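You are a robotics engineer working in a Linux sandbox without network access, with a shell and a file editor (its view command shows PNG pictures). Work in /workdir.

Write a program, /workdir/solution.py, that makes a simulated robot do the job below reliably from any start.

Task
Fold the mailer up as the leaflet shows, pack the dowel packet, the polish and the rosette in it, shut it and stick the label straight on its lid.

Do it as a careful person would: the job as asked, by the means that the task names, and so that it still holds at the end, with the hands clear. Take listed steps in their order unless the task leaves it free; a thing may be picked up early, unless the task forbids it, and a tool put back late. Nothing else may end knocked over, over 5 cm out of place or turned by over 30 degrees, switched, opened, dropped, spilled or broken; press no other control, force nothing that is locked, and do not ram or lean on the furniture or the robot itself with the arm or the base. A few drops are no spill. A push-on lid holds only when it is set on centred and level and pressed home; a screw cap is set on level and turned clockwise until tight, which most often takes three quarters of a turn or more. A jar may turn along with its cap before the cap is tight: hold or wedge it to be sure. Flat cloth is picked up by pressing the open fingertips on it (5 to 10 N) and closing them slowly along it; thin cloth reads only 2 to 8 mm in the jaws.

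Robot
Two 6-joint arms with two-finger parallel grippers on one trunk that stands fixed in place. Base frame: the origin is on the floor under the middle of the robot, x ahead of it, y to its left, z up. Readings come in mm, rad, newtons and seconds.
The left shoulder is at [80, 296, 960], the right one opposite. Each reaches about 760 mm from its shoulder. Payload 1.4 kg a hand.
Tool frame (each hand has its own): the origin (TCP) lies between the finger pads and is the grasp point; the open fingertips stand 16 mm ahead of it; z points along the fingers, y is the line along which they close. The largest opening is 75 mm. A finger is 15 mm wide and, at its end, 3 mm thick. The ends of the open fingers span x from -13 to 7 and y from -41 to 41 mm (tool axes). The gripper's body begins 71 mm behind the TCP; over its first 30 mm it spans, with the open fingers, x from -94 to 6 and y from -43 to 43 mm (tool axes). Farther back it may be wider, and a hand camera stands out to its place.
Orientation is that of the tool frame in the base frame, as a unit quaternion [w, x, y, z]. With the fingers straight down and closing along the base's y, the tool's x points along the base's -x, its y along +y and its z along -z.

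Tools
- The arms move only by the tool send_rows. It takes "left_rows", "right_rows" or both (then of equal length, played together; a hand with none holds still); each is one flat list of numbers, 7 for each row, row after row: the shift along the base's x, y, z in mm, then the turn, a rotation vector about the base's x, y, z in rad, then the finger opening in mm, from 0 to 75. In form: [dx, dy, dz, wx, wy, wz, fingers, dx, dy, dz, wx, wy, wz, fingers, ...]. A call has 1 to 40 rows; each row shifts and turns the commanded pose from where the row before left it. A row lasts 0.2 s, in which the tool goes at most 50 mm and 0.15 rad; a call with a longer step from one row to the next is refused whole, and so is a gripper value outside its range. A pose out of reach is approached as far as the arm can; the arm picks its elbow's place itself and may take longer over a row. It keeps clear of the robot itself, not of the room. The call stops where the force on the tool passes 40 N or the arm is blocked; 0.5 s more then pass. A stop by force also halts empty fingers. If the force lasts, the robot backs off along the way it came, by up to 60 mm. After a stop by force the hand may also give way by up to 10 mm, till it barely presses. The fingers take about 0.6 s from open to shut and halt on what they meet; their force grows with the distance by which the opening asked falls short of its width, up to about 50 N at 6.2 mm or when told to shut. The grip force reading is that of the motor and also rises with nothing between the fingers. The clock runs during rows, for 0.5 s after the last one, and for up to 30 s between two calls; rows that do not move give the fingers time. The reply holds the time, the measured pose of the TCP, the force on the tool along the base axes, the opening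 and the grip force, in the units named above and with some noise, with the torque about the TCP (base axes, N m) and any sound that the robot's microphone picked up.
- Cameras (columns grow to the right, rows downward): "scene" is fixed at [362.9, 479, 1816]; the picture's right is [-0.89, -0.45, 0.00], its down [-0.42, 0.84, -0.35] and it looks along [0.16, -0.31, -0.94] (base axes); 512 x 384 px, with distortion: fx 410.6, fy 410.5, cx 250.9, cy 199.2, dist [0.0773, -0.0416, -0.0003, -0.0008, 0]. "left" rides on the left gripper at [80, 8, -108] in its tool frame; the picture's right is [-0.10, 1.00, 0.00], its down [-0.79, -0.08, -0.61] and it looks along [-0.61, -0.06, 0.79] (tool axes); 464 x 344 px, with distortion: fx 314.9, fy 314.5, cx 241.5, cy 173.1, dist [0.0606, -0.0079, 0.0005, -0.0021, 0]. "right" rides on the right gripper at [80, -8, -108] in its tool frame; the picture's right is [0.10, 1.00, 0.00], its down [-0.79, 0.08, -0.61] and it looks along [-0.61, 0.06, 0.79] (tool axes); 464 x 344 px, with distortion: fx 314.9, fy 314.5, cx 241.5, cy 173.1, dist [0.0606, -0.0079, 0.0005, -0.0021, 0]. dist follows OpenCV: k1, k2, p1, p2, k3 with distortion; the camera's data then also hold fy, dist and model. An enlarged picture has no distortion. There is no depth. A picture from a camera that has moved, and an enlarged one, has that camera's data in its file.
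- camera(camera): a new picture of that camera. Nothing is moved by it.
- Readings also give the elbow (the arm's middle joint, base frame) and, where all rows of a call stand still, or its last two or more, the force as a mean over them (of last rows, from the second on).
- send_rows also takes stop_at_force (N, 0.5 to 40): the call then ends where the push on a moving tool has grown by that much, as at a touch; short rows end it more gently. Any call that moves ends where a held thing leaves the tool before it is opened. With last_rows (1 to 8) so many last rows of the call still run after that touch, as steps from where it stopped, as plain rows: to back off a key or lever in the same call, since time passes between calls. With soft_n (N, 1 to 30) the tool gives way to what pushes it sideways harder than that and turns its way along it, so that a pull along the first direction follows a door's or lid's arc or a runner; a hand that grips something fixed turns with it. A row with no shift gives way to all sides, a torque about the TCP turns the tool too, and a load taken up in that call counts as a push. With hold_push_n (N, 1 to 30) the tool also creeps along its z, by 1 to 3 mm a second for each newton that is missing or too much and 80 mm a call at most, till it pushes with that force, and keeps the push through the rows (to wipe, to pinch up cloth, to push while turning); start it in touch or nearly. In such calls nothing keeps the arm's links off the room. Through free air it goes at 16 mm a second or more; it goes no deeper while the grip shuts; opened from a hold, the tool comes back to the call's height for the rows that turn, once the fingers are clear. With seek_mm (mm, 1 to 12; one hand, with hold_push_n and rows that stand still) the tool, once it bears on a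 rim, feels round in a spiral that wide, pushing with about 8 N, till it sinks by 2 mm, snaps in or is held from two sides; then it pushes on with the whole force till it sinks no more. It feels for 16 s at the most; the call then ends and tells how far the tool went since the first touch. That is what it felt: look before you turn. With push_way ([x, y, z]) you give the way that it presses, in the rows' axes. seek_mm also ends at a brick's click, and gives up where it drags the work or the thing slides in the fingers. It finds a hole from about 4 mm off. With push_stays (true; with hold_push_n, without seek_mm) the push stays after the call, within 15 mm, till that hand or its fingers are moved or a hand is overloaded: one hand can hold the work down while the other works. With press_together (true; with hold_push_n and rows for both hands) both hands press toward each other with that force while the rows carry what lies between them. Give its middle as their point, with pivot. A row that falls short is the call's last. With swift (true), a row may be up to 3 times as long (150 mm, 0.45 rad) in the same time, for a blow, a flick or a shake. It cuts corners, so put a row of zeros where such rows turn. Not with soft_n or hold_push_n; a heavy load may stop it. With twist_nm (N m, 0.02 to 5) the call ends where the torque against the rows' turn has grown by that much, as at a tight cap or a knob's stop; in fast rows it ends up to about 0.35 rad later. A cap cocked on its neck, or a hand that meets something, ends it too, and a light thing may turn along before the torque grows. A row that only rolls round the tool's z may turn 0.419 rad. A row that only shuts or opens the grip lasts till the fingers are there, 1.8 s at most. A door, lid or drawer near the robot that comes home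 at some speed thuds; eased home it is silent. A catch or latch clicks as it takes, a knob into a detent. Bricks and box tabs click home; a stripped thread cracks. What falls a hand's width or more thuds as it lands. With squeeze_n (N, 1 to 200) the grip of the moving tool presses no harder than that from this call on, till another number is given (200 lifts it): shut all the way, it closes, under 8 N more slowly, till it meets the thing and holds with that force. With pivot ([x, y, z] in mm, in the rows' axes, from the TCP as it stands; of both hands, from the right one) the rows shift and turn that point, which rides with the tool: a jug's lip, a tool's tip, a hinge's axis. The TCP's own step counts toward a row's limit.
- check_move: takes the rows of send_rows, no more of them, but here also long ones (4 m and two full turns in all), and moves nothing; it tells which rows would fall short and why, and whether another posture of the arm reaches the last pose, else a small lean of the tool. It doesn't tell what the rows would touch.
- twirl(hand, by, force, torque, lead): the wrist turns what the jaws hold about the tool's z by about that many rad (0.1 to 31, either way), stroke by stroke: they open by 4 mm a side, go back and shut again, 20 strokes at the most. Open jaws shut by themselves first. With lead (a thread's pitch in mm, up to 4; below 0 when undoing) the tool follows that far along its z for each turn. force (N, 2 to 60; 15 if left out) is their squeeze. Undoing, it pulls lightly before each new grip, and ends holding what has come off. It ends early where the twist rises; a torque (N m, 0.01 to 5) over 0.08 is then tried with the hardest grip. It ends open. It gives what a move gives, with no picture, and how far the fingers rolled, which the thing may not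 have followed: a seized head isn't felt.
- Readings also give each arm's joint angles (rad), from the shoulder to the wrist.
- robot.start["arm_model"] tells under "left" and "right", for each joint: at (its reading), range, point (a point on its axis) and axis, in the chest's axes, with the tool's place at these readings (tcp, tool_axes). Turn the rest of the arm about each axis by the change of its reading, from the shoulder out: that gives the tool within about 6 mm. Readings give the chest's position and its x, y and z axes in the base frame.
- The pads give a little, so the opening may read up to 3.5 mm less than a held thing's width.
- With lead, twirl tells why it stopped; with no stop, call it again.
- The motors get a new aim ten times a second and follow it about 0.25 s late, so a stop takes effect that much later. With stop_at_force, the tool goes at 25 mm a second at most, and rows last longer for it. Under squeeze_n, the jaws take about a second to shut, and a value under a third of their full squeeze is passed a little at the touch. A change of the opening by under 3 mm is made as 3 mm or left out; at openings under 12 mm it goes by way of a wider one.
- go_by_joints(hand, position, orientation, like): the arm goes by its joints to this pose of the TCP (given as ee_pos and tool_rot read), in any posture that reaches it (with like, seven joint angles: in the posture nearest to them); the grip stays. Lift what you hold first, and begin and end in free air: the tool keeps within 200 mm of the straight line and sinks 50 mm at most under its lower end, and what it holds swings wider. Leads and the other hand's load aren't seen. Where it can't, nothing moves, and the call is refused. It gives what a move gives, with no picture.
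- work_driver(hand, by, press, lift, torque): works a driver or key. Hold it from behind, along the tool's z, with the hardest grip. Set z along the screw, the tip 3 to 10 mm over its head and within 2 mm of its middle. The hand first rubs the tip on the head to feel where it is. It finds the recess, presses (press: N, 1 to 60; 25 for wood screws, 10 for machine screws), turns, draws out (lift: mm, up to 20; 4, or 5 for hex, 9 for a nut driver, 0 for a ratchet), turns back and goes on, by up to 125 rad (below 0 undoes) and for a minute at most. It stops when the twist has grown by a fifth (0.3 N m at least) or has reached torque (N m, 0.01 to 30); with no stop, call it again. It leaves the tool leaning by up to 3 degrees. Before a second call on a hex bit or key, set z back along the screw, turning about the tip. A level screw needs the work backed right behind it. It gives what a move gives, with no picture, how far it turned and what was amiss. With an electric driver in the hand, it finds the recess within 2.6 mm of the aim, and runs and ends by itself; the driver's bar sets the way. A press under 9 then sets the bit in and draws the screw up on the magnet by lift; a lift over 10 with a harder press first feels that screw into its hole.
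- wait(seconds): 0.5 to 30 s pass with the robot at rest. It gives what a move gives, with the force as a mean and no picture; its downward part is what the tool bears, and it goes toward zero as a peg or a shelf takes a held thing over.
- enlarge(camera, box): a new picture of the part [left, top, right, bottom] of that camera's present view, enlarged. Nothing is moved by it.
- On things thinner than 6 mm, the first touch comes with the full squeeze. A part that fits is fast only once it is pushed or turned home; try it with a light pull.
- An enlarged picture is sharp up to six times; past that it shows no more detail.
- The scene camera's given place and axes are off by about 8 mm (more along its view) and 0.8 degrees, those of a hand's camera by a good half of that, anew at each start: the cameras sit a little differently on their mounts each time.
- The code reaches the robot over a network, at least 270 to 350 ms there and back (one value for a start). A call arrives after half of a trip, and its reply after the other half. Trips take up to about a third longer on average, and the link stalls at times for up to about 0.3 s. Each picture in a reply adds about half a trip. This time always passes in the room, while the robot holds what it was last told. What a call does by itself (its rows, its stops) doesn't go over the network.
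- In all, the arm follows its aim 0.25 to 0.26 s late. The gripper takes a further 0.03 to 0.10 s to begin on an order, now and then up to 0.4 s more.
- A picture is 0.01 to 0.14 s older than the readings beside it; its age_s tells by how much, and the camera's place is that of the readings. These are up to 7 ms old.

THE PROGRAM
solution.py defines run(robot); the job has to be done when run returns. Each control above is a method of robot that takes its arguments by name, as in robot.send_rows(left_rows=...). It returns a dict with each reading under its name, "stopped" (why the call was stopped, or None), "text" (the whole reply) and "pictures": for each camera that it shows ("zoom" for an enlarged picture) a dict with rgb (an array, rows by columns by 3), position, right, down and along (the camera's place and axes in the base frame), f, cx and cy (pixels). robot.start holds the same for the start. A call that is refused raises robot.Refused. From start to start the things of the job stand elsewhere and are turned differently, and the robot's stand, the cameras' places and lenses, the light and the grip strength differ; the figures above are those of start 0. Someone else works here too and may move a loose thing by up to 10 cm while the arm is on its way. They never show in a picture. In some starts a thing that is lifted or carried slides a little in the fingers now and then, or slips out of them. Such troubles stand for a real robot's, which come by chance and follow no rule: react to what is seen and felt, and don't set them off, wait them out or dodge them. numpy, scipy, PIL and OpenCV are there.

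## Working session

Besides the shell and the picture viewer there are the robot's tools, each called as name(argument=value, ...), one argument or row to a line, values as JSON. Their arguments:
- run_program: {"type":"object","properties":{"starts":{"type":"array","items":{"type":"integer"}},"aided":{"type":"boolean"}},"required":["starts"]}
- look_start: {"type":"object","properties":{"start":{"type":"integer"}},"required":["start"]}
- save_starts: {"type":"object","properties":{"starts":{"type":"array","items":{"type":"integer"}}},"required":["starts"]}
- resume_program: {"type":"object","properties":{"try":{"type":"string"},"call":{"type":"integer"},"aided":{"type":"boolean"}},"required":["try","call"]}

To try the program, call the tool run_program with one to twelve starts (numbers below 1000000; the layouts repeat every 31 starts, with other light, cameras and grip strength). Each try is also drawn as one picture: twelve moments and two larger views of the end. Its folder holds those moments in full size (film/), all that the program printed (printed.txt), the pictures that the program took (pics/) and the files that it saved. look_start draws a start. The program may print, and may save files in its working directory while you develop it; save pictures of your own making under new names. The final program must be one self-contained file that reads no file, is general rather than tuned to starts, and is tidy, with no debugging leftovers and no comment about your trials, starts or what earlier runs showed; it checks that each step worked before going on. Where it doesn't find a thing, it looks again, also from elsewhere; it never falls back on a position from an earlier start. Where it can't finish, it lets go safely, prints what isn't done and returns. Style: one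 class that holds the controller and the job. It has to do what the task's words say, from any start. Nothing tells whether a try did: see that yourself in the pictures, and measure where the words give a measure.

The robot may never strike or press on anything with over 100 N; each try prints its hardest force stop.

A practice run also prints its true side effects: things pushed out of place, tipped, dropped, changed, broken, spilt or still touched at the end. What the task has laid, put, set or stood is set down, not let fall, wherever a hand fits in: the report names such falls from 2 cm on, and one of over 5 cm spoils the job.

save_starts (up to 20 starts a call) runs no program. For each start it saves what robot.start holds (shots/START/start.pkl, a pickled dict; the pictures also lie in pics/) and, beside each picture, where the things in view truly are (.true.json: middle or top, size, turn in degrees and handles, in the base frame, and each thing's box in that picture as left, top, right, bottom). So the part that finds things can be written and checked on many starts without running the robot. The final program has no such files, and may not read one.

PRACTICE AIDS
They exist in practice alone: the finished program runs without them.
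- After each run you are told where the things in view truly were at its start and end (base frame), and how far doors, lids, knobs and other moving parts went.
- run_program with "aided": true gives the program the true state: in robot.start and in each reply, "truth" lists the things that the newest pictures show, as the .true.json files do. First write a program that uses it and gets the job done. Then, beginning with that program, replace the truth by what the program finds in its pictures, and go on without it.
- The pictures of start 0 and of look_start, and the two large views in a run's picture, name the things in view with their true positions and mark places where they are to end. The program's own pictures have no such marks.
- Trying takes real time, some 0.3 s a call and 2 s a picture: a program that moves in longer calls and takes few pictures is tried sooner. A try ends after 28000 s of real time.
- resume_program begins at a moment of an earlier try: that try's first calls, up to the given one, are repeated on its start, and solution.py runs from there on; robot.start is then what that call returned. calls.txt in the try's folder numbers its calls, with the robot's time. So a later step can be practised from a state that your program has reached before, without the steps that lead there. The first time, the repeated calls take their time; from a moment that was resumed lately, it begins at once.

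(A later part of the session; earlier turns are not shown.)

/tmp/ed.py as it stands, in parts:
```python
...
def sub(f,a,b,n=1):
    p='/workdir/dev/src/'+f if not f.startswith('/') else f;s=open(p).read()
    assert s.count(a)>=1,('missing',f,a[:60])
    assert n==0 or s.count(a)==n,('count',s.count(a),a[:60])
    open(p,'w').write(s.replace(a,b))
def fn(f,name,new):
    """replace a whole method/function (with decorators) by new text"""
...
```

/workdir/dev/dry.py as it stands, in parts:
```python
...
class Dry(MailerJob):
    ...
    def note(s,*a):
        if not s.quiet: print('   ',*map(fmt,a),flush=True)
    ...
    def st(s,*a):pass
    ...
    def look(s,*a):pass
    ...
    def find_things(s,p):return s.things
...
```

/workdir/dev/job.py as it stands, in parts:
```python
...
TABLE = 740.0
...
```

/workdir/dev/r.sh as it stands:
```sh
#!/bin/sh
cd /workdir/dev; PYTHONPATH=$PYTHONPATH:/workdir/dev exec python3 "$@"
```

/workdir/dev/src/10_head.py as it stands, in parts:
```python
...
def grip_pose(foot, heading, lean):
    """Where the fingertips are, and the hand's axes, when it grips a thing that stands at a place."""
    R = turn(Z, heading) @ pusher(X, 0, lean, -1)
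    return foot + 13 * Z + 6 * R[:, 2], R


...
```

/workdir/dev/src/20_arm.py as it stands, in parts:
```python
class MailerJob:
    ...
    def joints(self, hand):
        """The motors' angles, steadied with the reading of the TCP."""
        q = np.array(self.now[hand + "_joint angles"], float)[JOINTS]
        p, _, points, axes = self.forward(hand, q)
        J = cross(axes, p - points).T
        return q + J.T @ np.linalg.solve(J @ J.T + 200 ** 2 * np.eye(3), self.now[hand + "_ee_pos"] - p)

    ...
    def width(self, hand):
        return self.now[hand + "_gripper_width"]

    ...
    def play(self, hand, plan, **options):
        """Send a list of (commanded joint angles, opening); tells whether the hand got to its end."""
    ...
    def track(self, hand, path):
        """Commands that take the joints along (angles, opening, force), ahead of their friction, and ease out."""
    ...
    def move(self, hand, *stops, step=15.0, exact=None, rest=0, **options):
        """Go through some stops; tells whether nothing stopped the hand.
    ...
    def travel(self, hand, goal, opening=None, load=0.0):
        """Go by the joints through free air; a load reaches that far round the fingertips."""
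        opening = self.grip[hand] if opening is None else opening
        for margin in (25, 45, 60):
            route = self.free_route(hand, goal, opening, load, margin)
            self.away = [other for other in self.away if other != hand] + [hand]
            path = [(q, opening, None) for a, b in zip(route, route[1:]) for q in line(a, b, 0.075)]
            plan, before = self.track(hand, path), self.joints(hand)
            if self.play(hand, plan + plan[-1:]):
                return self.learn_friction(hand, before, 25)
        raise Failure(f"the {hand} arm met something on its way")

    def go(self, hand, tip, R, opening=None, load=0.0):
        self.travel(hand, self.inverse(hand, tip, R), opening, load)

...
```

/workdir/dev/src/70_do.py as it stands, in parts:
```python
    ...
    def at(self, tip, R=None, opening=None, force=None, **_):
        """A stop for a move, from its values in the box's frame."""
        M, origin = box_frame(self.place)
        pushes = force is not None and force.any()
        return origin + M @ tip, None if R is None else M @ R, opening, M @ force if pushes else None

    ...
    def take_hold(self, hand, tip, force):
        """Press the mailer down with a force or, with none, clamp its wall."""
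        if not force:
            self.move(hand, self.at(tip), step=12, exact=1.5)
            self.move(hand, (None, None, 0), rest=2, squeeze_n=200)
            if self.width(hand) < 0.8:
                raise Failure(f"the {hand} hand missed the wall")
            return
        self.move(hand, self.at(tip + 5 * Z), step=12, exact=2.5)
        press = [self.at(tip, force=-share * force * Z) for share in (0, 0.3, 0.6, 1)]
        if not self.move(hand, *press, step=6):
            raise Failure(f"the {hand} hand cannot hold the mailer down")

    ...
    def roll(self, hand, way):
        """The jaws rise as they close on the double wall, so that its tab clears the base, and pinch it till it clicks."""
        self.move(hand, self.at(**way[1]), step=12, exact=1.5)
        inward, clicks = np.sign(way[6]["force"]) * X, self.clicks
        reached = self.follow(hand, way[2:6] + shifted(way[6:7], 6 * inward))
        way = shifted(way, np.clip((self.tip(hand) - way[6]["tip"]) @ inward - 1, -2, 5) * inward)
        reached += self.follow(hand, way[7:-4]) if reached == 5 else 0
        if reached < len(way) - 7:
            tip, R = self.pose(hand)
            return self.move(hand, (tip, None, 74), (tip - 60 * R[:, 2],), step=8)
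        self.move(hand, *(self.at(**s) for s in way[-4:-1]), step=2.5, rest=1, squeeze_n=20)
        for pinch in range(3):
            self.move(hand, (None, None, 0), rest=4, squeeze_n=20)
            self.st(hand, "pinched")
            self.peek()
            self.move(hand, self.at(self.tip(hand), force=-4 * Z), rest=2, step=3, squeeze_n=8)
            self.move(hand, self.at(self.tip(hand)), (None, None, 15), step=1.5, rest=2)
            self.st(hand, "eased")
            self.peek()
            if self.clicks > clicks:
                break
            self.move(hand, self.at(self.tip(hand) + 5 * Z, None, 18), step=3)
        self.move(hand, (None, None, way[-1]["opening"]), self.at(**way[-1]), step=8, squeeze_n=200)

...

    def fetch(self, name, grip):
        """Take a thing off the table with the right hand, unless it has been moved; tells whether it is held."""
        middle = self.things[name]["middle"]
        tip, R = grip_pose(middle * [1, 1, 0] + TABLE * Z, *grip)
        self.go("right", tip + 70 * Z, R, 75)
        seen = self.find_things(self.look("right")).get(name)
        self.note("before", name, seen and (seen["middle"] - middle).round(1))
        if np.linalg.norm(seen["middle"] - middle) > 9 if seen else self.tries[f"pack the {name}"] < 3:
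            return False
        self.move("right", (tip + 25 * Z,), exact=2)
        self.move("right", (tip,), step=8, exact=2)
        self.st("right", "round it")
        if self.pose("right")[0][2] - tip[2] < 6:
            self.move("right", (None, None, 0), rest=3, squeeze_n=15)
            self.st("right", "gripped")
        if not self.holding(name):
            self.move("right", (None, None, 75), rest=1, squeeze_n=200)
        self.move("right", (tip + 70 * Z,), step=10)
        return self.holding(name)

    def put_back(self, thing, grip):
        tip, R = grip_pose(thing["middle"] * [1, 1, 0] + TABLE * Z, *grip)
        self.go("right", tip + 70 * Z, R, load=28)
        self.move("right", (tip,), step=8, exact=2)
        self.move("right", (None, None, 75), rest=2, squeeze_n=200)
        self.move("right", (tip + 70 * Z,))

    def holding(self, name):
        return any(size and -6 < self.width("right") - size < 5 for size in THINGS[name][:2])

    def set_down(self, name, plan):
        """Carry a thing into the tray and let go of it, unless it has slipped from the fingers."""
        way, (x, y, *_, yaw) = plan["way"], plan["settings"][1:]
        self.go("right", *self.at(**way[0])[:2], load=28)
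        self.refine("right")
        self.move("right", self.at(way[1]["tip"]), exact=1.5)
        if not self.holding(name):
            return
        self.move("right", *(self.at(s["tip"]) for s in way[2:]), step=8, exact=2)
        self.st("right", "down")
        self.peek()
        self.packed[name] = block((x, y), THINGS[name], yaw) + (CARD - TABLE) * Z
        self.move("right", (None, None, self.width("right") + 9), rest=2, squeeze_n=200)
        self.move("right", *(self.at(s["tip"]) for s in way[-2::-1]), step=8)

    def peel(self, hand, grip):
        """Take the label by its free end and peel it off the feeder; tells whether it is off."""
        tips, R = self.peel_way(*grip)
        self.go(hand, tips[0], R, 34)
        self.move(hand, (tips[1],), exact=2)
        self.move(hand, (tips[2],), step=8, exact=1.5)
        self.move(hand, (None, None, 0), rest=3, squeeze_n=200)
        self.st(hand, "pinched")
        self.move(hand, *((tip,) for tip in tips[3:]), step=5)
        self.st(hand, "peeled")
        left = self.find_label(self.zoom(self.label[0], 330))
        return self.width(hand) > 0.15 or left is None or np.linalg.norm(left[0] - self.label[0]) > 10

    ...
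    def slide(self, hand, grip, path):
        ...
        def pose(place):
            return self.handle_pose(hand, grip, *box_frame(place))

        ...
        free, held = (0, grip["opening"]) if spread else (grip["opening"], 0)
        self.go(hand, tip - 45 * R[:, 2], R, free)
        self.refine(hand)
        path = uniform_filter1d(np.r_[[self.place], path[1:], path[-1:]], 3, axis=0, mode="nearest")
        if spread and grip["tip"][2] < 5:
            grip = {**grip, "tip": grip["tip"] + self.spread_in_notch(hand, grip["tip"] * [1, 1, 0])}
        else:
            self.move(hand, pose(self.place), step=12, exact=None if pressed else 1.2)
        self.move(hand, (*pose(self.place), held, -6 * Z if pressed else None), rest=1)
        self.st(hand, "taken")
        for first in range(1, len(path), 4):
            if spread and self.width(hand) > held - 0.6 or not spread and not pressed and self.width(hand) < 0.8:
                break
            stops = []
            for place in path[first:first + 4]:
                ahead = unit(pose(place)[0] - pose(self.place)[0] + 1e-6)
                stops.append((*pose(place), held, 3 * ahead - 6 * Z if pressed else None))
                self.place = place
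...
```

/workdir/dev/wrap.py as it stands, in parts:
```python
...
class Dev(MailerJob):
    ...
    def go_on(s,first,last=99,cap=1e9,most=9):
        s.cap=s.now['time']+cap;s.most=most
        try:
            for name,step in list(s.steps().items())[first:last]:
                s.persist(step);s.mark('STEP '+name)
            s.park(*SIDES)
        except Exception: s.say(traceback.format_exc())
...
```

```bash
cd /workdir/dev; cat src/30_vision.py; cat src/45_inspect.py
```

```text
    # ---------------------------------------------------------------- pictures

    def camera_pose(self, hand, q, fix=None):
        fix = self.fix[hand] if fix is None else fix
        tip, R, _ = self.true_pose(hand, q, fix)
        place, axes = self.mount[hand]
        return tip + R @ (place + fix[12:15] - TIP), R @ axes @ exp(fix[15:18])

    def scene_pose(self, fix=None):
        fix = self.scene_fix if fix is None else fix
        return self.lens["scene"]["position"] + fix[:3], camera_axes(self.lens["scene"]) @ exp(fix[3:])

    def look(self, hand=None, box=None):
        """A picture of a hand's camera or the scene's, with its calibrated pose and the parts that the robot hides."""
        name = hand or "scene"
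        if box is None:
            pic = self.call("camera", camera=name)["pictures"][name]
        else:
            pic = self.call("enlarge", camera=name, box=[int(v) for v in box])["pictures"]["zoom"]
        pic["hand"], pic["q"] = hand, hand and self.links(hand)
        pic["at"], pic["R"] = self.camera_pose(hand, pic["q"]) if hand else self.scene_pose()
        pic["hidden"], pic["doubt"] = self.robot_mask(pic), (2.5, 0.008) if hand else (0.1, 1e-4)
        rgb = cv2.GaussianBlur(pic["rgb"].astype(np.float32), (0, 0), 0.7)
        pic["warmth"], pic["light"] = 1.25 * rgb[..., 0] - rgb[..., 2], 100 * np.log(rgb.mean(2) + 20)
        return pic

    def zoom(self, point, width):
        """An enlarged scene picture that spans about this many mm round a point."""
        lens, (at, R) = self.lens["scene"], self.scene_pose()
        size = np.array(lens["rgb"].shape[1::-1])
        half = size * np.clip(width * lens["f"] / np.linalg.norm(point - at) / size[0], 1 / 6, 1) / 2
        middle = np.clip(pixel((point - at) @ R, lens), half, size - half)
        return self.look(box=[*(middle - half), *(middle + half)])

    def robot_mask(self, pic):
        mask, own = np.zeros(pic["rgb"].shape[:2], np.uint8), pic["hand"]
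        if own:
            fix, (place, axes) = self.fix[own], self.mount[own]
            profile = [(-8, 3, 17), (-28, 7, -11), (-53, 19, -41), (-92, 27, -58), (-92, 27, -65)]
            for s, pair in product((1, -1), zip(profile, profile[1:])):
                corners = [(x, s * (self.width(own) / 2 + y), z) for back, thick, z in pair
                           for x in (6, back) for y in (0, thick)]
                uv = pixel((corners - place - fix[12:15]) @ axes @ exp(fix[15:18]), pic)
                cv2.fillConvexPoly(mask, cv2.convexHull(uv.astype(np.int32)), 1)
            mask[int(pic["cy"] + 0.37 * pic["f"]):] = 1
            mask = cv2.dilate(mask, disc(7 if own in self.apex else 15))
        for hand in SIDES.keys() - {own}:
            d = (self.balls(hand, self.links(hand), self.width(hand)) - pic["at"]) @ pic["R"]
            for point, radius in zip(d, RADII + 6):
                if point[2] > 0.5 * np.linalg.norm(point):
                    size = pic["f"] * radius * np.linalg.norm(point) / point[2] ** 2
                    cv2.circle(mask, tuple(int(v) for v in pixel(point, pic)), int(size), 1, -1)
        return mask

    def outline(self, pic, eye, R, frames):
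        """The card's edges in view: panels, points, pixels, ways along and out in the picture, and their kinds."""
        axes, shifts = (np.array(part)[OWNER] for part in zip(*frames.values()))
        P, N = np.einsum("nij,nj->ni", axes, RIM) + shifts, np.einsum("nij,nj->ni", axes, OUTWARD)
        sight = unit(eye - P)
        face = axes[..., 2] * np.sign(dot(sight, axes[..., 2]))[:, None]
        depth, cut_face = (P - eye) @ R[:, 2], CUT * np.maximum(dot(sight, N), 0)
        fluted = (np.abs(OUTWARD[:, 1]) > 0.75) & (CARD * cut_face * pic["f"] > 1.5 * depth)
        P = P + CARD / 2 * face * np.where(fluted, 0, np.where(cut_face > 0, -1, 1))[:, None]
        uv = pixel((P - eye) @ R, pic)
        k = np.flatnonzero((depth > 30) & (sample(pic["hidden"], uv, 1) == 0) & (CUT | (dot(sight, face) > 0.12)))
        first, far = cast(eye, P[k] - 0.5 * N[k] - eye, frames)
        k = k[(first == OWNER[k]) | ((far - 1) * depth[k] > -2)]
        d, uv, face, N = (P[k] - eye) @ R, uv[k], face[k], N[k]
        along = pixel(d + cross(N, face) @ R, pic) - uv
        out = unit(along[:, ::-1] * [1, -1] + 1e-9)
        beyond = np.where((dot(sight[k], face) > 0.2)[:, None], N, -face)
        out *= np.sign(dot(pixel(d + beyond @ R, pic) - uv, out))[:, None]
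        behind, far = cast(eye, rays(uv + out * 1.3 * pic["f"] / d[:, 2:], {**pic, "R": R}), frames)
        gap = far - np.linalg.norm(d, axis=1)
        slant = np.abs(dot(face, np.array([axes[:, 2] for axes, _ in frames.values()])[behind]))
        kind = np.where(fluted[k], FLUTES, np.where(behind < 0, BARE, SHADE))
        seen = (kind != SHADE) | (behind != OWNER[k]) & ((gap > 10) | CUT[k] & (gap > -4) & (slant < 0.9))
        return dict(panel=OWNER[k][seen], point=P[k][seen], uv=uv[seen], along=along[seen], out=out[seen], kind=kind[seen])

    @staticmethod
    def evidence(pic, edges, reach):
        """How clearly the picture shows each edge at offsets across its expected place; 1 is just enough."""
        offsets = np.arange(-reach - 1, reach + 1.01, 0.5)
        across = edges["uv"][:, None] + offsets[:, None] * edges["out"][:, None]
        bare, shade, flutes = (edges["kind"] == kind for kind in (BARE, SHADE, FLUTES))
        found = np.zeros((len(across), len(offsets) - 4))
        warmth, light = sample(pic["warmth"], across[bare], np.nan), sample(pic["light"], across[shade], np.nan)
        found[bare], found[shade] = (warmth[:, :-4] - warmth[:, 4:]) / 10, np.abs(light[:, :-4] - light[:, 4:]) / 6
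        along = np.arange(-4.5, 4.6, 1.5)[:, None, None, None] * edges["along"][flutes, None]
        light = sample(pic["light"], across[flutes] + along, np.nan)
        ripple = np.nan_to_num(np.sqrt(np.mean(np.diff(light, 2, axis=0) ** 2, 0)))
        found[flutes] = uniform_filter1d(ripple, 5, axis=1)[:, 2:-2] / 6
        return offsets[2:-2], np.nan_to_num(found) * (sample(pic["hidden"], across[:, 2:-2], 1) == 0)

    def fit_edges(self, pics, reaches, shift=(0, 0), hinges=None, start=None):
        """Fit the mailer's place, some folds and the cameras' poses to pictures, each within its spread."""
        hinges, start = hinges or {}, start or dict(place=self.place, angles=self.angles)
        n = 3 + len(hinges)
        spread = np.r_[shift[0], shift[0], shift[1], list(hinges.values()),
                       np.repeat([pic["doubt"] for pic in pics], 3)] + 1e-6
        x = np.zeros(len(spread))
        x[n:n + len(start.get("mounts", ()))] = start.get("mounts", ())

        def state():
            M, origin = box_frame(start["place"] + x[:3])
            folds = {name: start["angles"][name] + a for name, a in zip(hinges, x[3:])}
            return start["place"] + x[:3], {**start["angles"], **folds}, [
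                ((pic["at"] + pic["R"] @ own[:3] - origin) @ M, M.T @ pic["R"] @ exp(own[3:]))
                for pic, own in zip(pics, x[n:].reshape(-1, 6))]

        for reach in reaches:
            (place, angles, cameras), rows = state(), []
            frames = panel_frames(angles)
            for i, (pic, (eye, R)) in enumerate(zip(pics, cameras)):
                edges = self.outline(pic, eye, R, frames)
                offsets, clear = self.evidence(pic, edges, reach)
                j = np.argmax(np.minimum(clear, 3 + clear / 4) * np.exp(-0.5 * (offsets / reach) ** 2), 1)
                j = j.clip(1, len(offsets) - 2)
                a, b, c = (clear[np.arange(len(j)), j + step] for step in (-1, 0, 1))
                offset = offsets[j] + 0.5 * np.clip(0.5 * (a - c) / np.minimum(a - 2 * b + c, -1e-3), -1, 1)
                P, d = edges["point"], (edges["point"] - eye) @ R
                moves = [*(box_frame(place)[0][:2] @ R), np.radians(cross(Z, P)) @ R]
                for name in hinges:
                    axes, t = frames[name]
                    swing = cross(axes @ PANELS[name]["axis"], P - axes @ PANELS[name]["hinge"] - t)
                    moves.append(np.radians(swing) @ R * RIDES[name][edges["panel"], None])
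                moves += [-axis for axis in (X, Y, Z)] + [-cross(axis, d) for axis in (X, Y, Z)]
                J = np.zeros((len(P), len(x)))
                J[:, np.r_[:n, n + 6 * i:n + 6 * i + 6]] = np.stack(
                    [dot(pixel(d + 1e-5 * move, pic) - edges["uv"], edges["out"]) / 1e-5 for move in moves], 1)
                weight = (b > 1) * np.where(edges["kind"] == SHADE, 0.08, 0.25)
                rows.append((J, offset, weight, np.maximum(1.2, 0.8 * pic["f"] / d[:, 2]), edges["panel"], b))
            J, offset, weight, leeway, panel, clear = (np.concatenate(part) for part in zip(*rows))
            change = np.zeros(len(x))
            for _ in range(6):
                w = weight / (1 + ((offset - J @ change) / max(0.5, reach / 5)) ** 2) / max(0.5, reach / 3) ** 2
                H = J.T @ (J * w[:, None])
                change = np.linalg.solve(H + np.diag(spread ** -2), J.T @ (w * offset) - x * spread ** -2)
            x += change
        place, angles, cameras = state()
        return dict(place=place, angles=angles, cameras=cameras, mounts=x[n:], H=H, panel=panel,
                    spread=dict(zip(hinges, np.sqrt(np.diag(np.linalg.inv(H + np.diag(spread ** -2))))[3:])),
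                    hit=np.clip(clear - 0.5, 0, 1) * (np.abs(offset - J @ change) < leeway))

    # ---------------------------------------------------------------- calibration

    def sight(self, pic):
        """Add a picture of the flat blank to the calibration's data."""
        fit = self.fit_edges([{**pic, "doubt": (20, 0.08)}], (30, 20, 12, 8, 5, 3, 2, 2))
        if fit["hit"].sum() < max(50, (0.7 if pic["hand"] else 0.4) * len(fit["hit"])):
            return False
        slack, (eye, R) = np.repeat((0.5, 0.002) if pic["hand"] else (0.1, 1e-4), 3), fit["cameras"][0]
        spread = np.linalg.inv(fit["H"][3:, 3:] + np.diag(np.repeat((1e-3, 10.0), 3))) + np.diag(slack ** 2)
        self.sightings.append(dict(hand=pic["hand"], q=pic["q"], eye=eye, R=R,
                                   weight=np.linalg.cholesky(np.linalg.inv(spread)).T))
        return True

    def find_apexes(self, hand, pics):
        """The two fingertips' pixels, from pictures in which card lies behind them."""
        image = np.max([pic["warmth"] for pic in pics], 0)
        place, axes = self.mount[hand]
        found = []
        for s in (1, -1):
            point = vec(4, s * (self.width(hand) / 2 + 1.3), 16)
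            u, v = pixel((point - place) @ axes, self.lens[hand]).astype(int)
            patch = cv2.resize(image[v - 30:v + 40, u - 30:u + 30], None, fx=4, fy=4, interpolation=cv2.INTER_CUBIC)
            dark = (patch < np.percentile(patch, [3, 60]).mean()).astype(np.uint8)
            _, labels, stats, _ = cv2.connectedComponentsWithStats(dark)
            ys, xs = np.nonzero(labels == 1 + np.argmax(stats[1:, cv2.CC_STAT_AREA]))
            top = ys < ys.min() + 10
            if ys.min() == 0 or np.ptp(xs[top]) > 50:
                return
            found.append((point, vec(u - 30 + (xs[top].mean() + 0.5) / 4 - 0.5, v - 30 + ys.min() / 4 - 0.5)))
        self.apex[hand] = found

    def calibrate(self):
        """Fit both arms' errors, the cameras' mounts and the blank's place to all sightings."""
        n = len(ARM_ERRORS)
        scale = np.r_[ARM_ERRORS, ARM_ERRORS, [9.0] * 3, [0.012] * 3, 100, 100, 30]
        usual = np.r_[ARM_USUAL, ARM_USUAL, np.zeros(6), self.place]

        def split(y):
            x = usual + y * scale
            return {"left": x[:n], "right": x[n:2 * n]}, x[2 * n:-3], x[-3:]

        def misfit(y):
            fixes, scene_fix, place = split(y)
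            (M, origin), out = box_frame(place), [y]
            for s in self.sightings:
                at, R = self.camera_pose(s["hand"], s["q"], fixes[s["hand"]]) if s["hand"] else self.scene_pose(scene_fix)
                e = s["weight"] @ np.r_[((at - origin) @ M - s["eye"]) @ s["R"], log(s["R"].T @ M.T @ R)]
                out.append(e / (1 + e @ e / 30) ** 0.25)
            for hand, found in self.apex.items():
                for point, uv in found:
                    d = (point - self.mount[hand][0] - fixes[hand][12:15]) @ self.mount[hand][1] @ exp(fixes[hand][15:18])
                    out.append((pixel(d, self.lens[hand]) - uv) / 0.4)
            return np.concatenate(out)

        start = (np.r_[self.fix["left"], self.fix["right"], self.scene_fix, self.place] - usual) / scale
        fit = least_squares(misfit, start, max_nfev=8, xtol=1e-3, ftol=1e-3)
        self.fix, self.scene_fix, self.place = split(fit.x)
        return fit.cost

    def views(self, hand, target, spread, distances, count=4000):
        """Random postures whose camera looks at about a point: joint angles, camera places and axes."""
        place, axes = self.mount[hand]
        Rs = leaning(self.rng, 55, count)
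        gaze = Rs @ axes @ unit(vec(0, -0.22, 1))
        eyes = target + self.rng.uniform(-spread, spread, (count, 3)) * [1, 1, 0]
        eyes -= gaze * self.rng.uniform(*distances, (count, 1))
        q, slack = self.solve(hand, eyes - Rs @ (place - TIP), Rs)
        k = np.flatnonzero((slack > 0.2) & (gaze[:, 2] < -0.5))
        k = k[self.gaps(self.balls(hand, q[k], self.grip[hand]), *self.surroundings(hand)).min(1) > 35]
        return q[k], eyes[k], Rs[k] @ axes

    def in_view(self, hand, points, eyes, Rs):
        """Which points fall into the part of the picture that is free of the fingers, for each of the views."""
        lens = self.lens[hand]
        d = (points - eyes[:, None]) @ Rs
        uv = pixel(d, lens)
        return (d[..., 2] > 60) & (uv > 10).all(-1) & (uv < (2 * lens["cx"] - 20, 1.1 * lens["cy"])).all(-1)

    def survey(self, hand, count=10):
        """Photograph the flat blank from varied postures of this hand, and calibrate."""
        M, origin = box_frame(self.place)
        rim = np.concatenate([panel["rim"][::3] for panel in PANELS.values()]) @ M.T + origin
        q, eyes, Rs = self.views(hand, origin + M @ BALANCE, 90, (230, 400))
        seen = self.in_view(hand, rim, eyes, Rs) & (np.linalg.norm(rim - eyes[:, None], axis=-1) < 480)
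        shares = seen.mean(1) * (Rs[:, 2, 2] < -0.6)
        k = np.flatnonzero(shares > min(0.3, 0.5 * shares.max()))[:8 * count]
        if len(k) < count:
            raise Failure(f"the {hand} camera cannot see the blank")
        q, scale, chosen = q[k], vec(2, 2, 1, 1, 1, 0.6), [np.argmax(shares[k])]
        while len(chosen) < count:
            chosen.append(np.argmax(cdist(q * scale, q[chosen] * scale).min(1)))
        pics, good = [], 0
        while chosen:
            nearest = min(chosen, key=lambda i: np.abs(q[i] - self.aim[hand]).max()) if pics else chosen[0]
            chosen.remove(nearest)
            self.travel(hand, q[nearest], 75)
            pics.append(self.look(hand))
            good += self.sight(pics[-1])
            if len(pics) in (1, 3):
                self.calibrate()
        self.find_apexes(hand, pics)
        cost = self.calibrate()
        self.note("survey", hand, good, cost, hand in self.apex)
        if good < count / 2:
            raise Failure(f"the {hand} camera does not make out the blank")

    # ---------------------------------------------------------------- inspecting the folds

    def likeness(self, pics, fit):
        """How well a fit explains the pictures' edges and their card-coloured parts."""
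        total, frames = (fit["hit"] - 0.5).sum(), panel_frames(fit["angles"])
        for pic, (eye, R) in zip(pics, fit["cameras"]):
            if "card" not in pic:
                uv = np.argwhere(pic["hidden"][::7, ::7] == 0)[:, ::-1] * 7.0
                _, red, yellow = self.tints(pic)
                card = np.clip(np.minimum(red / 0.08, yellow / 0.12), 0, 1)
                pic["card"] = rays(uv, pic) @ pic["R"], sample(card, uv) - 0.5
            total += 0.6 * pic["card"][1][cast(eye, pic["card"][0] @ R.T, frames)[0] >= 0].sum()
        return total

    def match(self, pics, starts, names):
        """The fit that explains the pictures best; where a panel fits badly, its crease is tried at other angles."""
        def attempt(start, reaches, shift):
            angles, hinges = dict(start["angles"]), {}
            for side in SIDES:
                angles.update(side_wall(side, angles[f"{side} outer wall"], bend_of(angles, side)))
                if locked(angles, side):
                    angles.update(side_wall(side, 89, 178), **dict.fromkeys(row_and_ears(side), 89))
            for name in creases:
                caught = name.split()[0] in SIDES and "wing" not in name and locked(angles, name.split()[0])
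                if not caught and (name in names or max(abs(angles[n]) for n in (name, name.replace("inner wall", "wall top"))) > 3):
                    hinges[name] = 5
            fit = self.fit_edges(pics, reaches, shift, hinges, {**start, "angles": angles})
            return {**fit, "score": self.likeness(pics, fit)}

        creases = [name for name in NAMES[1:] if not name.endswith("top")]
        best = max((attempt(start, (16, 10, 6, 3, 2), (6, 2)) for start in starts), key=lambda fit: fit["score"])
        for name in creases * 2:
            own, carried = best["hit"][best["panel"] == NAMES.index(name)], best["hit"][RIDES[name][best["panel"]]]
            if all(hits.sum() >= 0.6 * len(hits) - 1 for hits in (own, carried)) and (len(own) > 5 or name not in names):
                continue
            lever = ((RIM[RIDES[name][OWNER]] - PANELS[name]["hinge"]) @ PANELS[name]["out"]).max()
            angles = np.arange(-12 * name.endswith("ear"), 116, np.clip(1100 / lever, 7, 16))
            if name.endswith("inner wall"):
                angles = np.arange(0, 181, 15) - best["angles"][name.replace("inner wall", "wall top")]
            fits = [attempt({**best, "angles": {**best["angles"], name: a}}, (9, 3), (1, 0.3)) for a in angles]
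            fit = attempt(max(fits, key=lambda fit: fit["score"]), (9, 5, 3, 2), (3, 1))
            if fit["score"] > best["score"] + 3:
                best = fit
        return attempt(best, (3, 2), (3, 1))

    def viewpoints(self, names):
        """Hands and postures from which these flaps show their angles well, the best first."""
        M, origin = box_frame(self.place)
        frames, groups = panel_frames(self.angles), {True: [], False: []}
        for name, (R, t) in frames.items():
            rim = PANELS[name]["rim"][::3] @ R.T + t
            groups[bool(set(PANELS[name]["chain"]) & set(names))].append(np.c_[rim, np.tile(R[:, 2], (len(rim), 1))])
        anchor = np.concatenate(groups[False])
        flaps, found = np.concatenate(groups[True] or [anchor]), []
        liking = (0, 1, 1, 0.3) if names else (0, 0.5, 0.9, 1)
        for hand in sorted(SIDES.keys() - self.carried):
            q, eyes, Rs = self.views(hand, origin + M @ flaps[:, :3].mean(0), 40, (250, 430), 2000)
            eyes, Rs = (eyes - origin) @ M, M.T @ Rs
            sights = flaps[:, :3] - eyes[:, None]
            facing = np.abs(dot(unit(sights), flaps[:, 3:]))
            worth = self.in_view(hand, flaps[:, :3], eyes, Rs) * np.interp(facing, (0.2, 0.4, 0.75, 1), liking)
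            worth *= np.interp(np.linalg.norm(sights, axis=-1), (250, 500), (1, 0.4))
            worth *= (0.3 + np.minimum(self.in_view(hand, anchor[:, :3], eyes, Rs).mean(1), 0.7))[:, None]
            for i in np.argsort(-worth.mean(1))[:25]:
                clear = cast(eyes[i], sights[i], frames)[1] > 0.96
                found.append(((worth[i] * clear).mean() - 0.03 * np.abs(q[i] - self.aim[hand]).max(), hand, q[i]))
        return [view[1:] for view in sorted(found, key=lambda view: -view[0])]

    def inspect(self, *outcomes):
        """Find the mailer's place and folds, from above and if need be with a hand's camera; outcomes are guesses."""
        names, tried = list({name for outcome in outcomes for name in outcome if not name.endswith("top")}), []
        starts = [dict(place=self.place, angles={**self.angles, **outcome}) for outcome in (*outcomes, {})]
        self.park(*SIDES)
        pics = [self.zoom(box_frame(self.place)[1] + 30 * Z, 560)]
        fit = max((self.fit_edges(pics, (16, 10, 6, 3, 2), (8, 3), start=start) for start in starts),
                  key=lambda fit: fit["hit"].sum())
        if fit["hit"].mean() < 0.4:
            found = self.find_blank(self.zoom(box_frame(self.place)[1], 900), np.arange(-48, 49, 4) + self.place[2])
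            if found is not None:
                starts += [{**start, "place": found} for start in starts]
                pics = [self.zoom(box_frame(found)[1] + 30 * Z, 560)]
        while True:
            fit = self.match(pics, starts, names)
            doubtful = [name for name in names if fit["spread"].get(name, 0) > 2 + 3 * ("inner" in name)
                        or fit["angles"][name] < 25 and "inner" not in name and not tried
                        or fit["hit"][RIDES[name][fit["panel"]]].sum() < 0.5 * RIDES[name][fit["panel"]].sum()]
            self.note("match", len(pics), fit["hit"].mean() * 100, fit["score"], doubtful)
            if fit["hit"].mean() > 0.5:
                self.place, self.angles = fit["place"], fit["angles"]
                if not doubtful or len(tried) == 2:
                    return
            if len(tried) == 4 or not self.look_over(doubtful, tried):
                if fit["hit"].mean() > 0.5:
                    return
                raise Failure("the mailer cannot be made out")
            pics.append(self.look(tried[-1][0]))
            starts = [fit] + [{**start, "place": self.place} for start in starts[:len(outcomes) + 1]]

    def look_over(self, names, tried):
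        """Take a hand's camera to a view of these flaps that is not among those tried."""
        for hand, q in self.viewpoints(names):
            if not any(hand == other and np.abs(q - done).max() < 0.4 for other, done in tried):
                try:
                    self.park(OTHER[hand])
                    self.travel(hand, q, 75)
                except Failure:
                    continue
                tried.append((hand, q))
                return True
        return False

    def check_unmoved(self):
        """Fail if the scene camera shows the mailer elsewhere than it is thought to be."""
        fit = self.fit_edges([self.zoom(box_frame(self.place)[1] + 30 * Z, 560)], (9, 6, 3, 2), (4, 1.5))
        self.note("unmoved?", fit["hit"].sum(), len(fit["hit"]), fit["place"] - self.place)
        if len(fit["hit"]) > 30 and (fit["hit"].mean() < 0.35 or np.linalg.norm((fit["place"] - self.place) * [1, 1, 2]) > 8):
            raise Failure("the mailer has been moved")

    def refine(self, hand):
        """Till a hand is parked, correct its calibration by how its own camera sees the mailer."""
        pic = self.look(hand)
        fit = self.fit_edges([pic], (14, 9, 6, 4, 3, 2))
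        (eye, R), (M, origin), tip = fit["cameras"][0], box_frame(self.place), self.pose(hand)[0]
        error = origin + M @ (eye + R @ ((tip - pic["at"]) @ pic["R"])) - tip
        self.note("refine", hand, error @ M, fit["hit"].sum(), len(fit["hit"]))
        if fit["hit"].sum() < max(20, 0.4 * len(fit["hit"])) or np.linalg.norm(error) > 9:
            return self.check_unmoved()
        self.fix[hand][6:9] += error
        self.corrected[hand] += error
```

```bash
cd /workdir/dev; cat > /tmp/e1.py <<'EOF'
from ed import *
sub('20_arm.py','''            plan, before = self.track(hand, path), self.joints(hand)
            if self.play(hand, plan + plan[-1:]):
''','''            plan, before = self.track(hand, path), self.joints(hand)
            empty = self.width(hand) < self.grip[hand] + 3
            if self.play(hand, plan + plan[-1:], **dict(squeeze_n=200) if empty else {}):
''')
sub('70_do.py','''            self.move(hand, (None, None, 0), rest=2, squeeze_n=200)
            if self.width(hand) < 0.8:
''','''            self.move(hand, (None, None, 0), rest=3, squeeze_n=25)
            if self.width(hand) < 0.8:
''')
sub('70_do.py','''self.at(**way[-1]), step=8, squeeze_n=200)''','''self.at(**way[-1]), step=8)''')
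fn('70_do.py','fetch','''    def fetch(self, name, grip):
        """Take a thing off the table with the right hand, unless it has been moved; tells whether it is held."""
        middle = self.things[name]["middle"]
        tip, R = grip_pose(middle * [1, 1, 0] + TABLE * Z, *grip)
        self.go("right", tip + 70 * Z, R, 75)
        self.move("right", (tip + 38 * Z,), exact=2)
        seen = self.find_things(self.look("right")).get(name)
        self.note("before", name, seen and ((seen["middle"] - middle).round(1), seen["match"]))
        if np.linalg.norm(seen["middle"] - middle) < 9 if seen else self.tries[f"pack the {name}"] > 1:
            tip = tip + (seen["middle"] - middle if seen and seen["match"] > 0.85 else 0)
            self.move("right", (tip + 20 * Z,), (tip,), step=8, exact=2)
            self.st("right", "round it")
            if self.pose("right")[0][2] - tip[2] < 6:
                self.move("right", (None, None, 0), rest=3, squeeze_n=11)
                self.st("right", "gripped")
            if not self.holding(name):
                self.move("right", (None, None, 75), rest=1)
        self.move("right", (tip + 70 * Z,), step=10)
        return self.holding(name)
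''')
sub('70_do.py','''        self.move("right", (None, None, 75), rest=2, squeeze_n=200)
''','''        self.move("right", (None, None, 75), rest=2)
''')
sub('70_do.py','''self.width("right") + 9), rest=2, squeeze_n=200)''','''self.width("right") + 9), rest=3)''')
sub('70_do.py','''        self.move(hand, (None, None, 0), rest=3, squeeze_n=200)
        self.st(hand, "pinched")
        self.move(hand, *((tip,)''','''        self.move(hand, (None, None, 0), rest=3)
        self.st(hand, "pinched")
        self.move(hand, *((tip,)''')
sub('70_do.py','''        self.move(hand, (*pose(self.place), held, -6 * Z if pressed else None), rest=1)
''','''        self.move(hand, (*pose(self.place), held, -6 * Z if pressed else None), rest=2, squeeze_n=30)
''')
EOF
./r.sh /tmp/e1.py; sh build.sh; cat dry.py; time ./r.sh dry.py 069:886 2>&1 | tail -30
```

```text
"""kinematic dry run"""
from off import *
class Dry(MailerJob):
    def __init__(s,b,quiet=True):
        s.__dict__.update(b.__dict__);s.__dict__.pop('note',0);s.quiet=quiet;s.rows=0;s.legs=0;s.w={h:0. for h in SIDES};s.lines=[]
    def note(s,*a):
        if not s.quiet: print('   ',*map(fmt,a),flush=True)
    say=note
    def mark(s,a=''):s.marked=a
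    def st(s,*a):pass
    def watch(s):pass
    def closeup(s,*a):pass
    def peek(s,*a):pass
    def joints(s,h): return s.aim[h] if h in s.aim else super().joints(h)
    def links(s,h): return s.joints(h)
    def width(s,h): return 13.4 if 16<s.grip[h]<19 else max(s.grip[h],2.)
    def play(s,h,p,**k):
        s.grip[h]=p[-1][1];s.command[h]=p[-1][0];s.rows+=len(p)+5
        return True
    def learn_friction(s,*a):pass
    def look(s,*a):pass
    def zoom(s,*a):pass
    def refine(s,*a):pass
    def locate(s,*a):return True
    def look_round(s):pass
    def check_unmoved(s):pass
    def search(s,h,find,near):
        s.find_things=lambda p:s.things;return MailerJob.search(s,h,lambda p:1,near) and s.label
    def find_things(s,p):return s.things
    def find_label(s,*a):return None
    def held_label(s,*a):return ()
    def label_on_lid(s):s.check();return LABEL_SPOT,0
    def where(s,e): return [f.name for f in traceback.extract_tb(e.__traceback__)][1:]
    def holding(s,*a):return s.grip['right']<1
    truth={}
    def check(s,*a):
        s.park(*SIDES);s.angles={**s.angles,**(a[0] if a else {})}
    def slide(s,*a): s.legs+=1;super().slide(*a)
    def carry_out(s,plan,action):
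        s.lines.append(f"{plan['hand'][0]} {plan['score']:.0f}");super().carry_out(plan,action)
def whole(b,first=1,last=99):
    t=time.time()
    try:
        for name,step in list(b.steps().items())[first:last]:
            more=True
            while more:
                legs=b.legs;n=len(b.lines);b.marked=''
                more=step()
                if len(b.lines)>n: print(f'  {short(b.marked)}:{b.lines[-1]}',end='',flush=True)
                elif b.tries['slide']: print(f' @{b.legs-legs}{b.place.round().astype(int).tolist()}',end='',flush=True)
                if b.tries['slide']>3: raise Failure('slides')
            print(f' <{short(name)}>',end='',flush=True)
    except Failure as e: print(' FAIL',e,traceback.format_exc() if not b.quiet else b.where(e),end='')
    print(f'  | {b.rows*.2:.0f}s cpu {time.time()-t:.0f}')
if __name__=='__main__':
    for a in sys.argv[1:]:
        print(a,end=' ')
        if ':' in a: r,n=a.split(':');whole(Dry(loadstate(r,int(n)),quiet=False))
        else: whole(Dry(world(int(a))))
069:886     fold roll the right outer wall 4.6
    plan right (4.5, -12, 0, -35, 1) 4.6 [-89.7, -28.0, 40.0] [0.0, 0.5, -0.9] [-1.0, 0.0, 0.0] 26.0 0.0
  rtrow:r 5 <futt>    pack dowel packet None
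    best 207.1 3 40
    target [438.3, 101.0, -103.1] ('left', 3, array([ 438.31295187,  101.02828336, -103.08133886]))
 @1[438, 101, -103]    pack dowel packet (np.float64(16.06407128455413), (np.float64(-1.2447406936901668), np.float64(2.2793573763758648), np.float64(-16.46549981987198), np.float64(-2.4580803385255585), np.float64(29.658397971799165), array([282,  30]), np.float64(-182.45808033852558)))
    before dowel packet (array([0., 0., 0.]), 0.7714012967134114)
 <ptdp>    pack polish (np.float64(4.574915762851905), (np.float64(7.2739643900658315), np.float64(36.84255068954634), np.float64(15.14222734879803), np.float64(1.165667327114638), np.float64(42.79387412416393), array([210,  45]), np.float64(-208.83433267288535)))
    before polish (array([0., 0., 0.]), 0.9252308789412333)
 <ptp>    pack rosette (np.float64(5.448575085942567), (np.float64(9.551424914057433), np.float64(-24.805649281355617), np.float64(17.425082376297446), np.float64(-1.748199462791288), np.float64(46.227838228953814), array([270,  40]), np.float64(-271.74819946279126)))
    before rosette (array([0., 0., 0.]), 0.927498527260927)
 <ptr>    fold fold the tuck None
    best 276.6 4 40
    target [378.3, 11.0, -103.1] ('left', 7, array([ 378.31390794,   11.03193643, -103.08133886]))
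 @1[378, 11, -103]    fold fold the tuck 10.5
    plan right (2.5, 0, (5, 15), 15, -1) 10.5 [-66.0, 46.0, 94.5] [0.8, 0.1, -0.6] [0.0, -1.0, -0.1] 26.0 0.0
  ftt:r 10    fold fold the left wing 9.6
    plan left (2.5, 35, (15, 35), 45) 9.6 [89.7, -28.0, 40.0] [0.0, 0.3, -0.9] [1.0, 0.0, 0.0] 26.0 0.0
  ftlw:l 10    fold fold the right wing 8.3
    plan right (1.6666666666666665, 25, (0, 30), 315) 8.3 [-50.0, -51.6, 40.0] [0.5, 0.0, -0.9] [0.0, -1.0, 0.0] 26.0 0.0
  ftrw:r 8    fold shut the lid 11.0
    plan right (4.0, (-10, 25), 20, -1) 11.0
  stl:r 11 <stm>    label right (4.0, 1, [52, -20, -1]) 8.3 (array([ 582.80603027, -161.95866394,  815.        ]), np.float64(-150.14734077453613)) {'name': 'label', 'centre': [587.0, -159.0, 815.0], 'size': [60.0, 80.0, 0.0], 'yaw': -59.0, 'tilt': 0, 'foot_top_z': [815.0, 816.0]}
    near (array([ 582.80603027, -161.95866394,  815.        ]), np.float64(-150.14734077453613))
 <ttl> <liotl>    plan right (0.0, 1, 0, -1) 15.0
  :r 15 <pio>  | 710s cpu 35
real	0m36.487s
user	0m34.782s
sys	0m0.797s
```

```bash
cd /workdir; cat > solution.py <<'EOF'
import sys; sys.path.insert(0,'/workdir/dev')
from wrap import *
def run(robot):
    b=Dev(robot,('069',886));b.tries.clear()
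    b.watched=('shut the lid','fold the tuck','fold the left wing')
    b.go_on(1,cap=1900,most=3)
EOF
```

```text
(no output)
```

resume_program(
  try="069_start20",
  call=886,
  aided=true,
)

```text
start 20: the program ran to its end; ended at 2893 s after 104 calls; force stops 0; side effects: none; picture: runs/075_start20/film.png
truly, at the start (base frame, mm): mailer middle [453.0, 93.0, 741.0], turned -108.0 degrees; dowel packet middle [427.0, -198.0, 750.0], turned 113.0 degrees; mailer inside top [456.0, 92.0, 743.0], turned -108.0 degrees; polish middle [323.0, -365.0, 749.0], turned -75.0 degrees; rosette middle [418.0, -281.0, 749.0], turned 3.0 degrees; label middle [587.0, -159.0, 815.0], turned -59.0 degrees; mailer right front ear middle [346.0, 10.0, 741.0], turned to -0.0 degrees (shut 90.0, open 0.0); mailer front wall middle [378.0, 117.0, 741.0], turned to 0.0 degrees (shut 90.0, open 0.0); mailer right outer wall middle [416.0, -21.0, 741.0], turned to -0.0 degrees (shut 90.0, open 0.0); mailer right wall top middle [407.0, -49.0, 741.0], turned to -0.0 degrees (shut 90.0, open 0.0); mailer right inner wall middle [398.0, -77.0, 741.0], turned to 0.0 degrees (shut 90.0, open 0.0); mailer left front ear middle [413.0, 224.0, 741.0], turned to -0.0 degrees (shut 90.0, open 0.0); mailer right back ear middle [492.0, -37.0, 741.0], turned to 0.0 degrees (shut 90.0, open 0.0); mailer back wall middle [527.0, 70.0, 741.0], turned to -0.0 degrees (shut 90.0, open 0.0); mailer left outer wall middle [489.0, 208.0, 741.0], turned to -0.0 degrees (shut 90.0, open 0.0); label feeder middle [624.0, -137.0, 777.0], turned -59.0 degrees
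truly, at the end (base frame, mm): mailer middle [452.0, 141.0, 741.0], turned -109.0 degrees; dowel packet middle [434.0, 136.0, 753.0], turned -11.0 degrees; mailer inside top [456.0, 140.0, 743.0], turned -109.0 degrees; polish middle [323.0, -365.0, 749.0], turned -75.0 degrees; rosette middle [418.0, -281.0, 749.0], turned 3.0 degrees; label middle [587.0, -159.0, 815.0], turned -59.0 degrees; hinge packet middle [455.0, 485.0, 749.0], turned -98.0 degrees; label feeder middle [624.0, -137.0, 777.0], turned -59.0 degrees; glide packet middle [500.0, 390.0, 750.0], turned -86.0 degrees
truly, parts that move: mailer right front ear turns from 90 (shut) to 0 (open) degrees: -0 at the start, -0 to 94.1 on the way, 89.4 at the end; mailer front wall turns from 90 (shut) to 0 (open) degrees: 0 at the start, 0 to 89.8 on the way, 89.8 at the end; mailer right outer wall turns from 90 (shut) to 0 (open) degrees: -0 at the start, -0 to 90.5 on the way, 89.5 at the end; mailer right wall top turns from 90 (shut) to 0 (open) degrees: -0 at the start, -0 to 98.8 on the way, 80.7 at the end; mailer right inner wall turns from 90 (shut) to 0 (open) degrees: 0 at the start, 0 to 109.8 on the way, 98.4 at the end; mailer left front ear turns from 90 (shut) to 0 (open) degrees: -0 at the start, -0 to 90 on the way, 89.4 at the end; mailer right back ear turns from 90 (shut) to 0 (open) degrees: 0 at the start, 0 to 90.1 on the way, 89.4 at the end; mailer back wall turns from 90 (shut) to 0 (open) degrees: -0 at the start, -0 to 89.4 on the way, 89.4 at the end
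```

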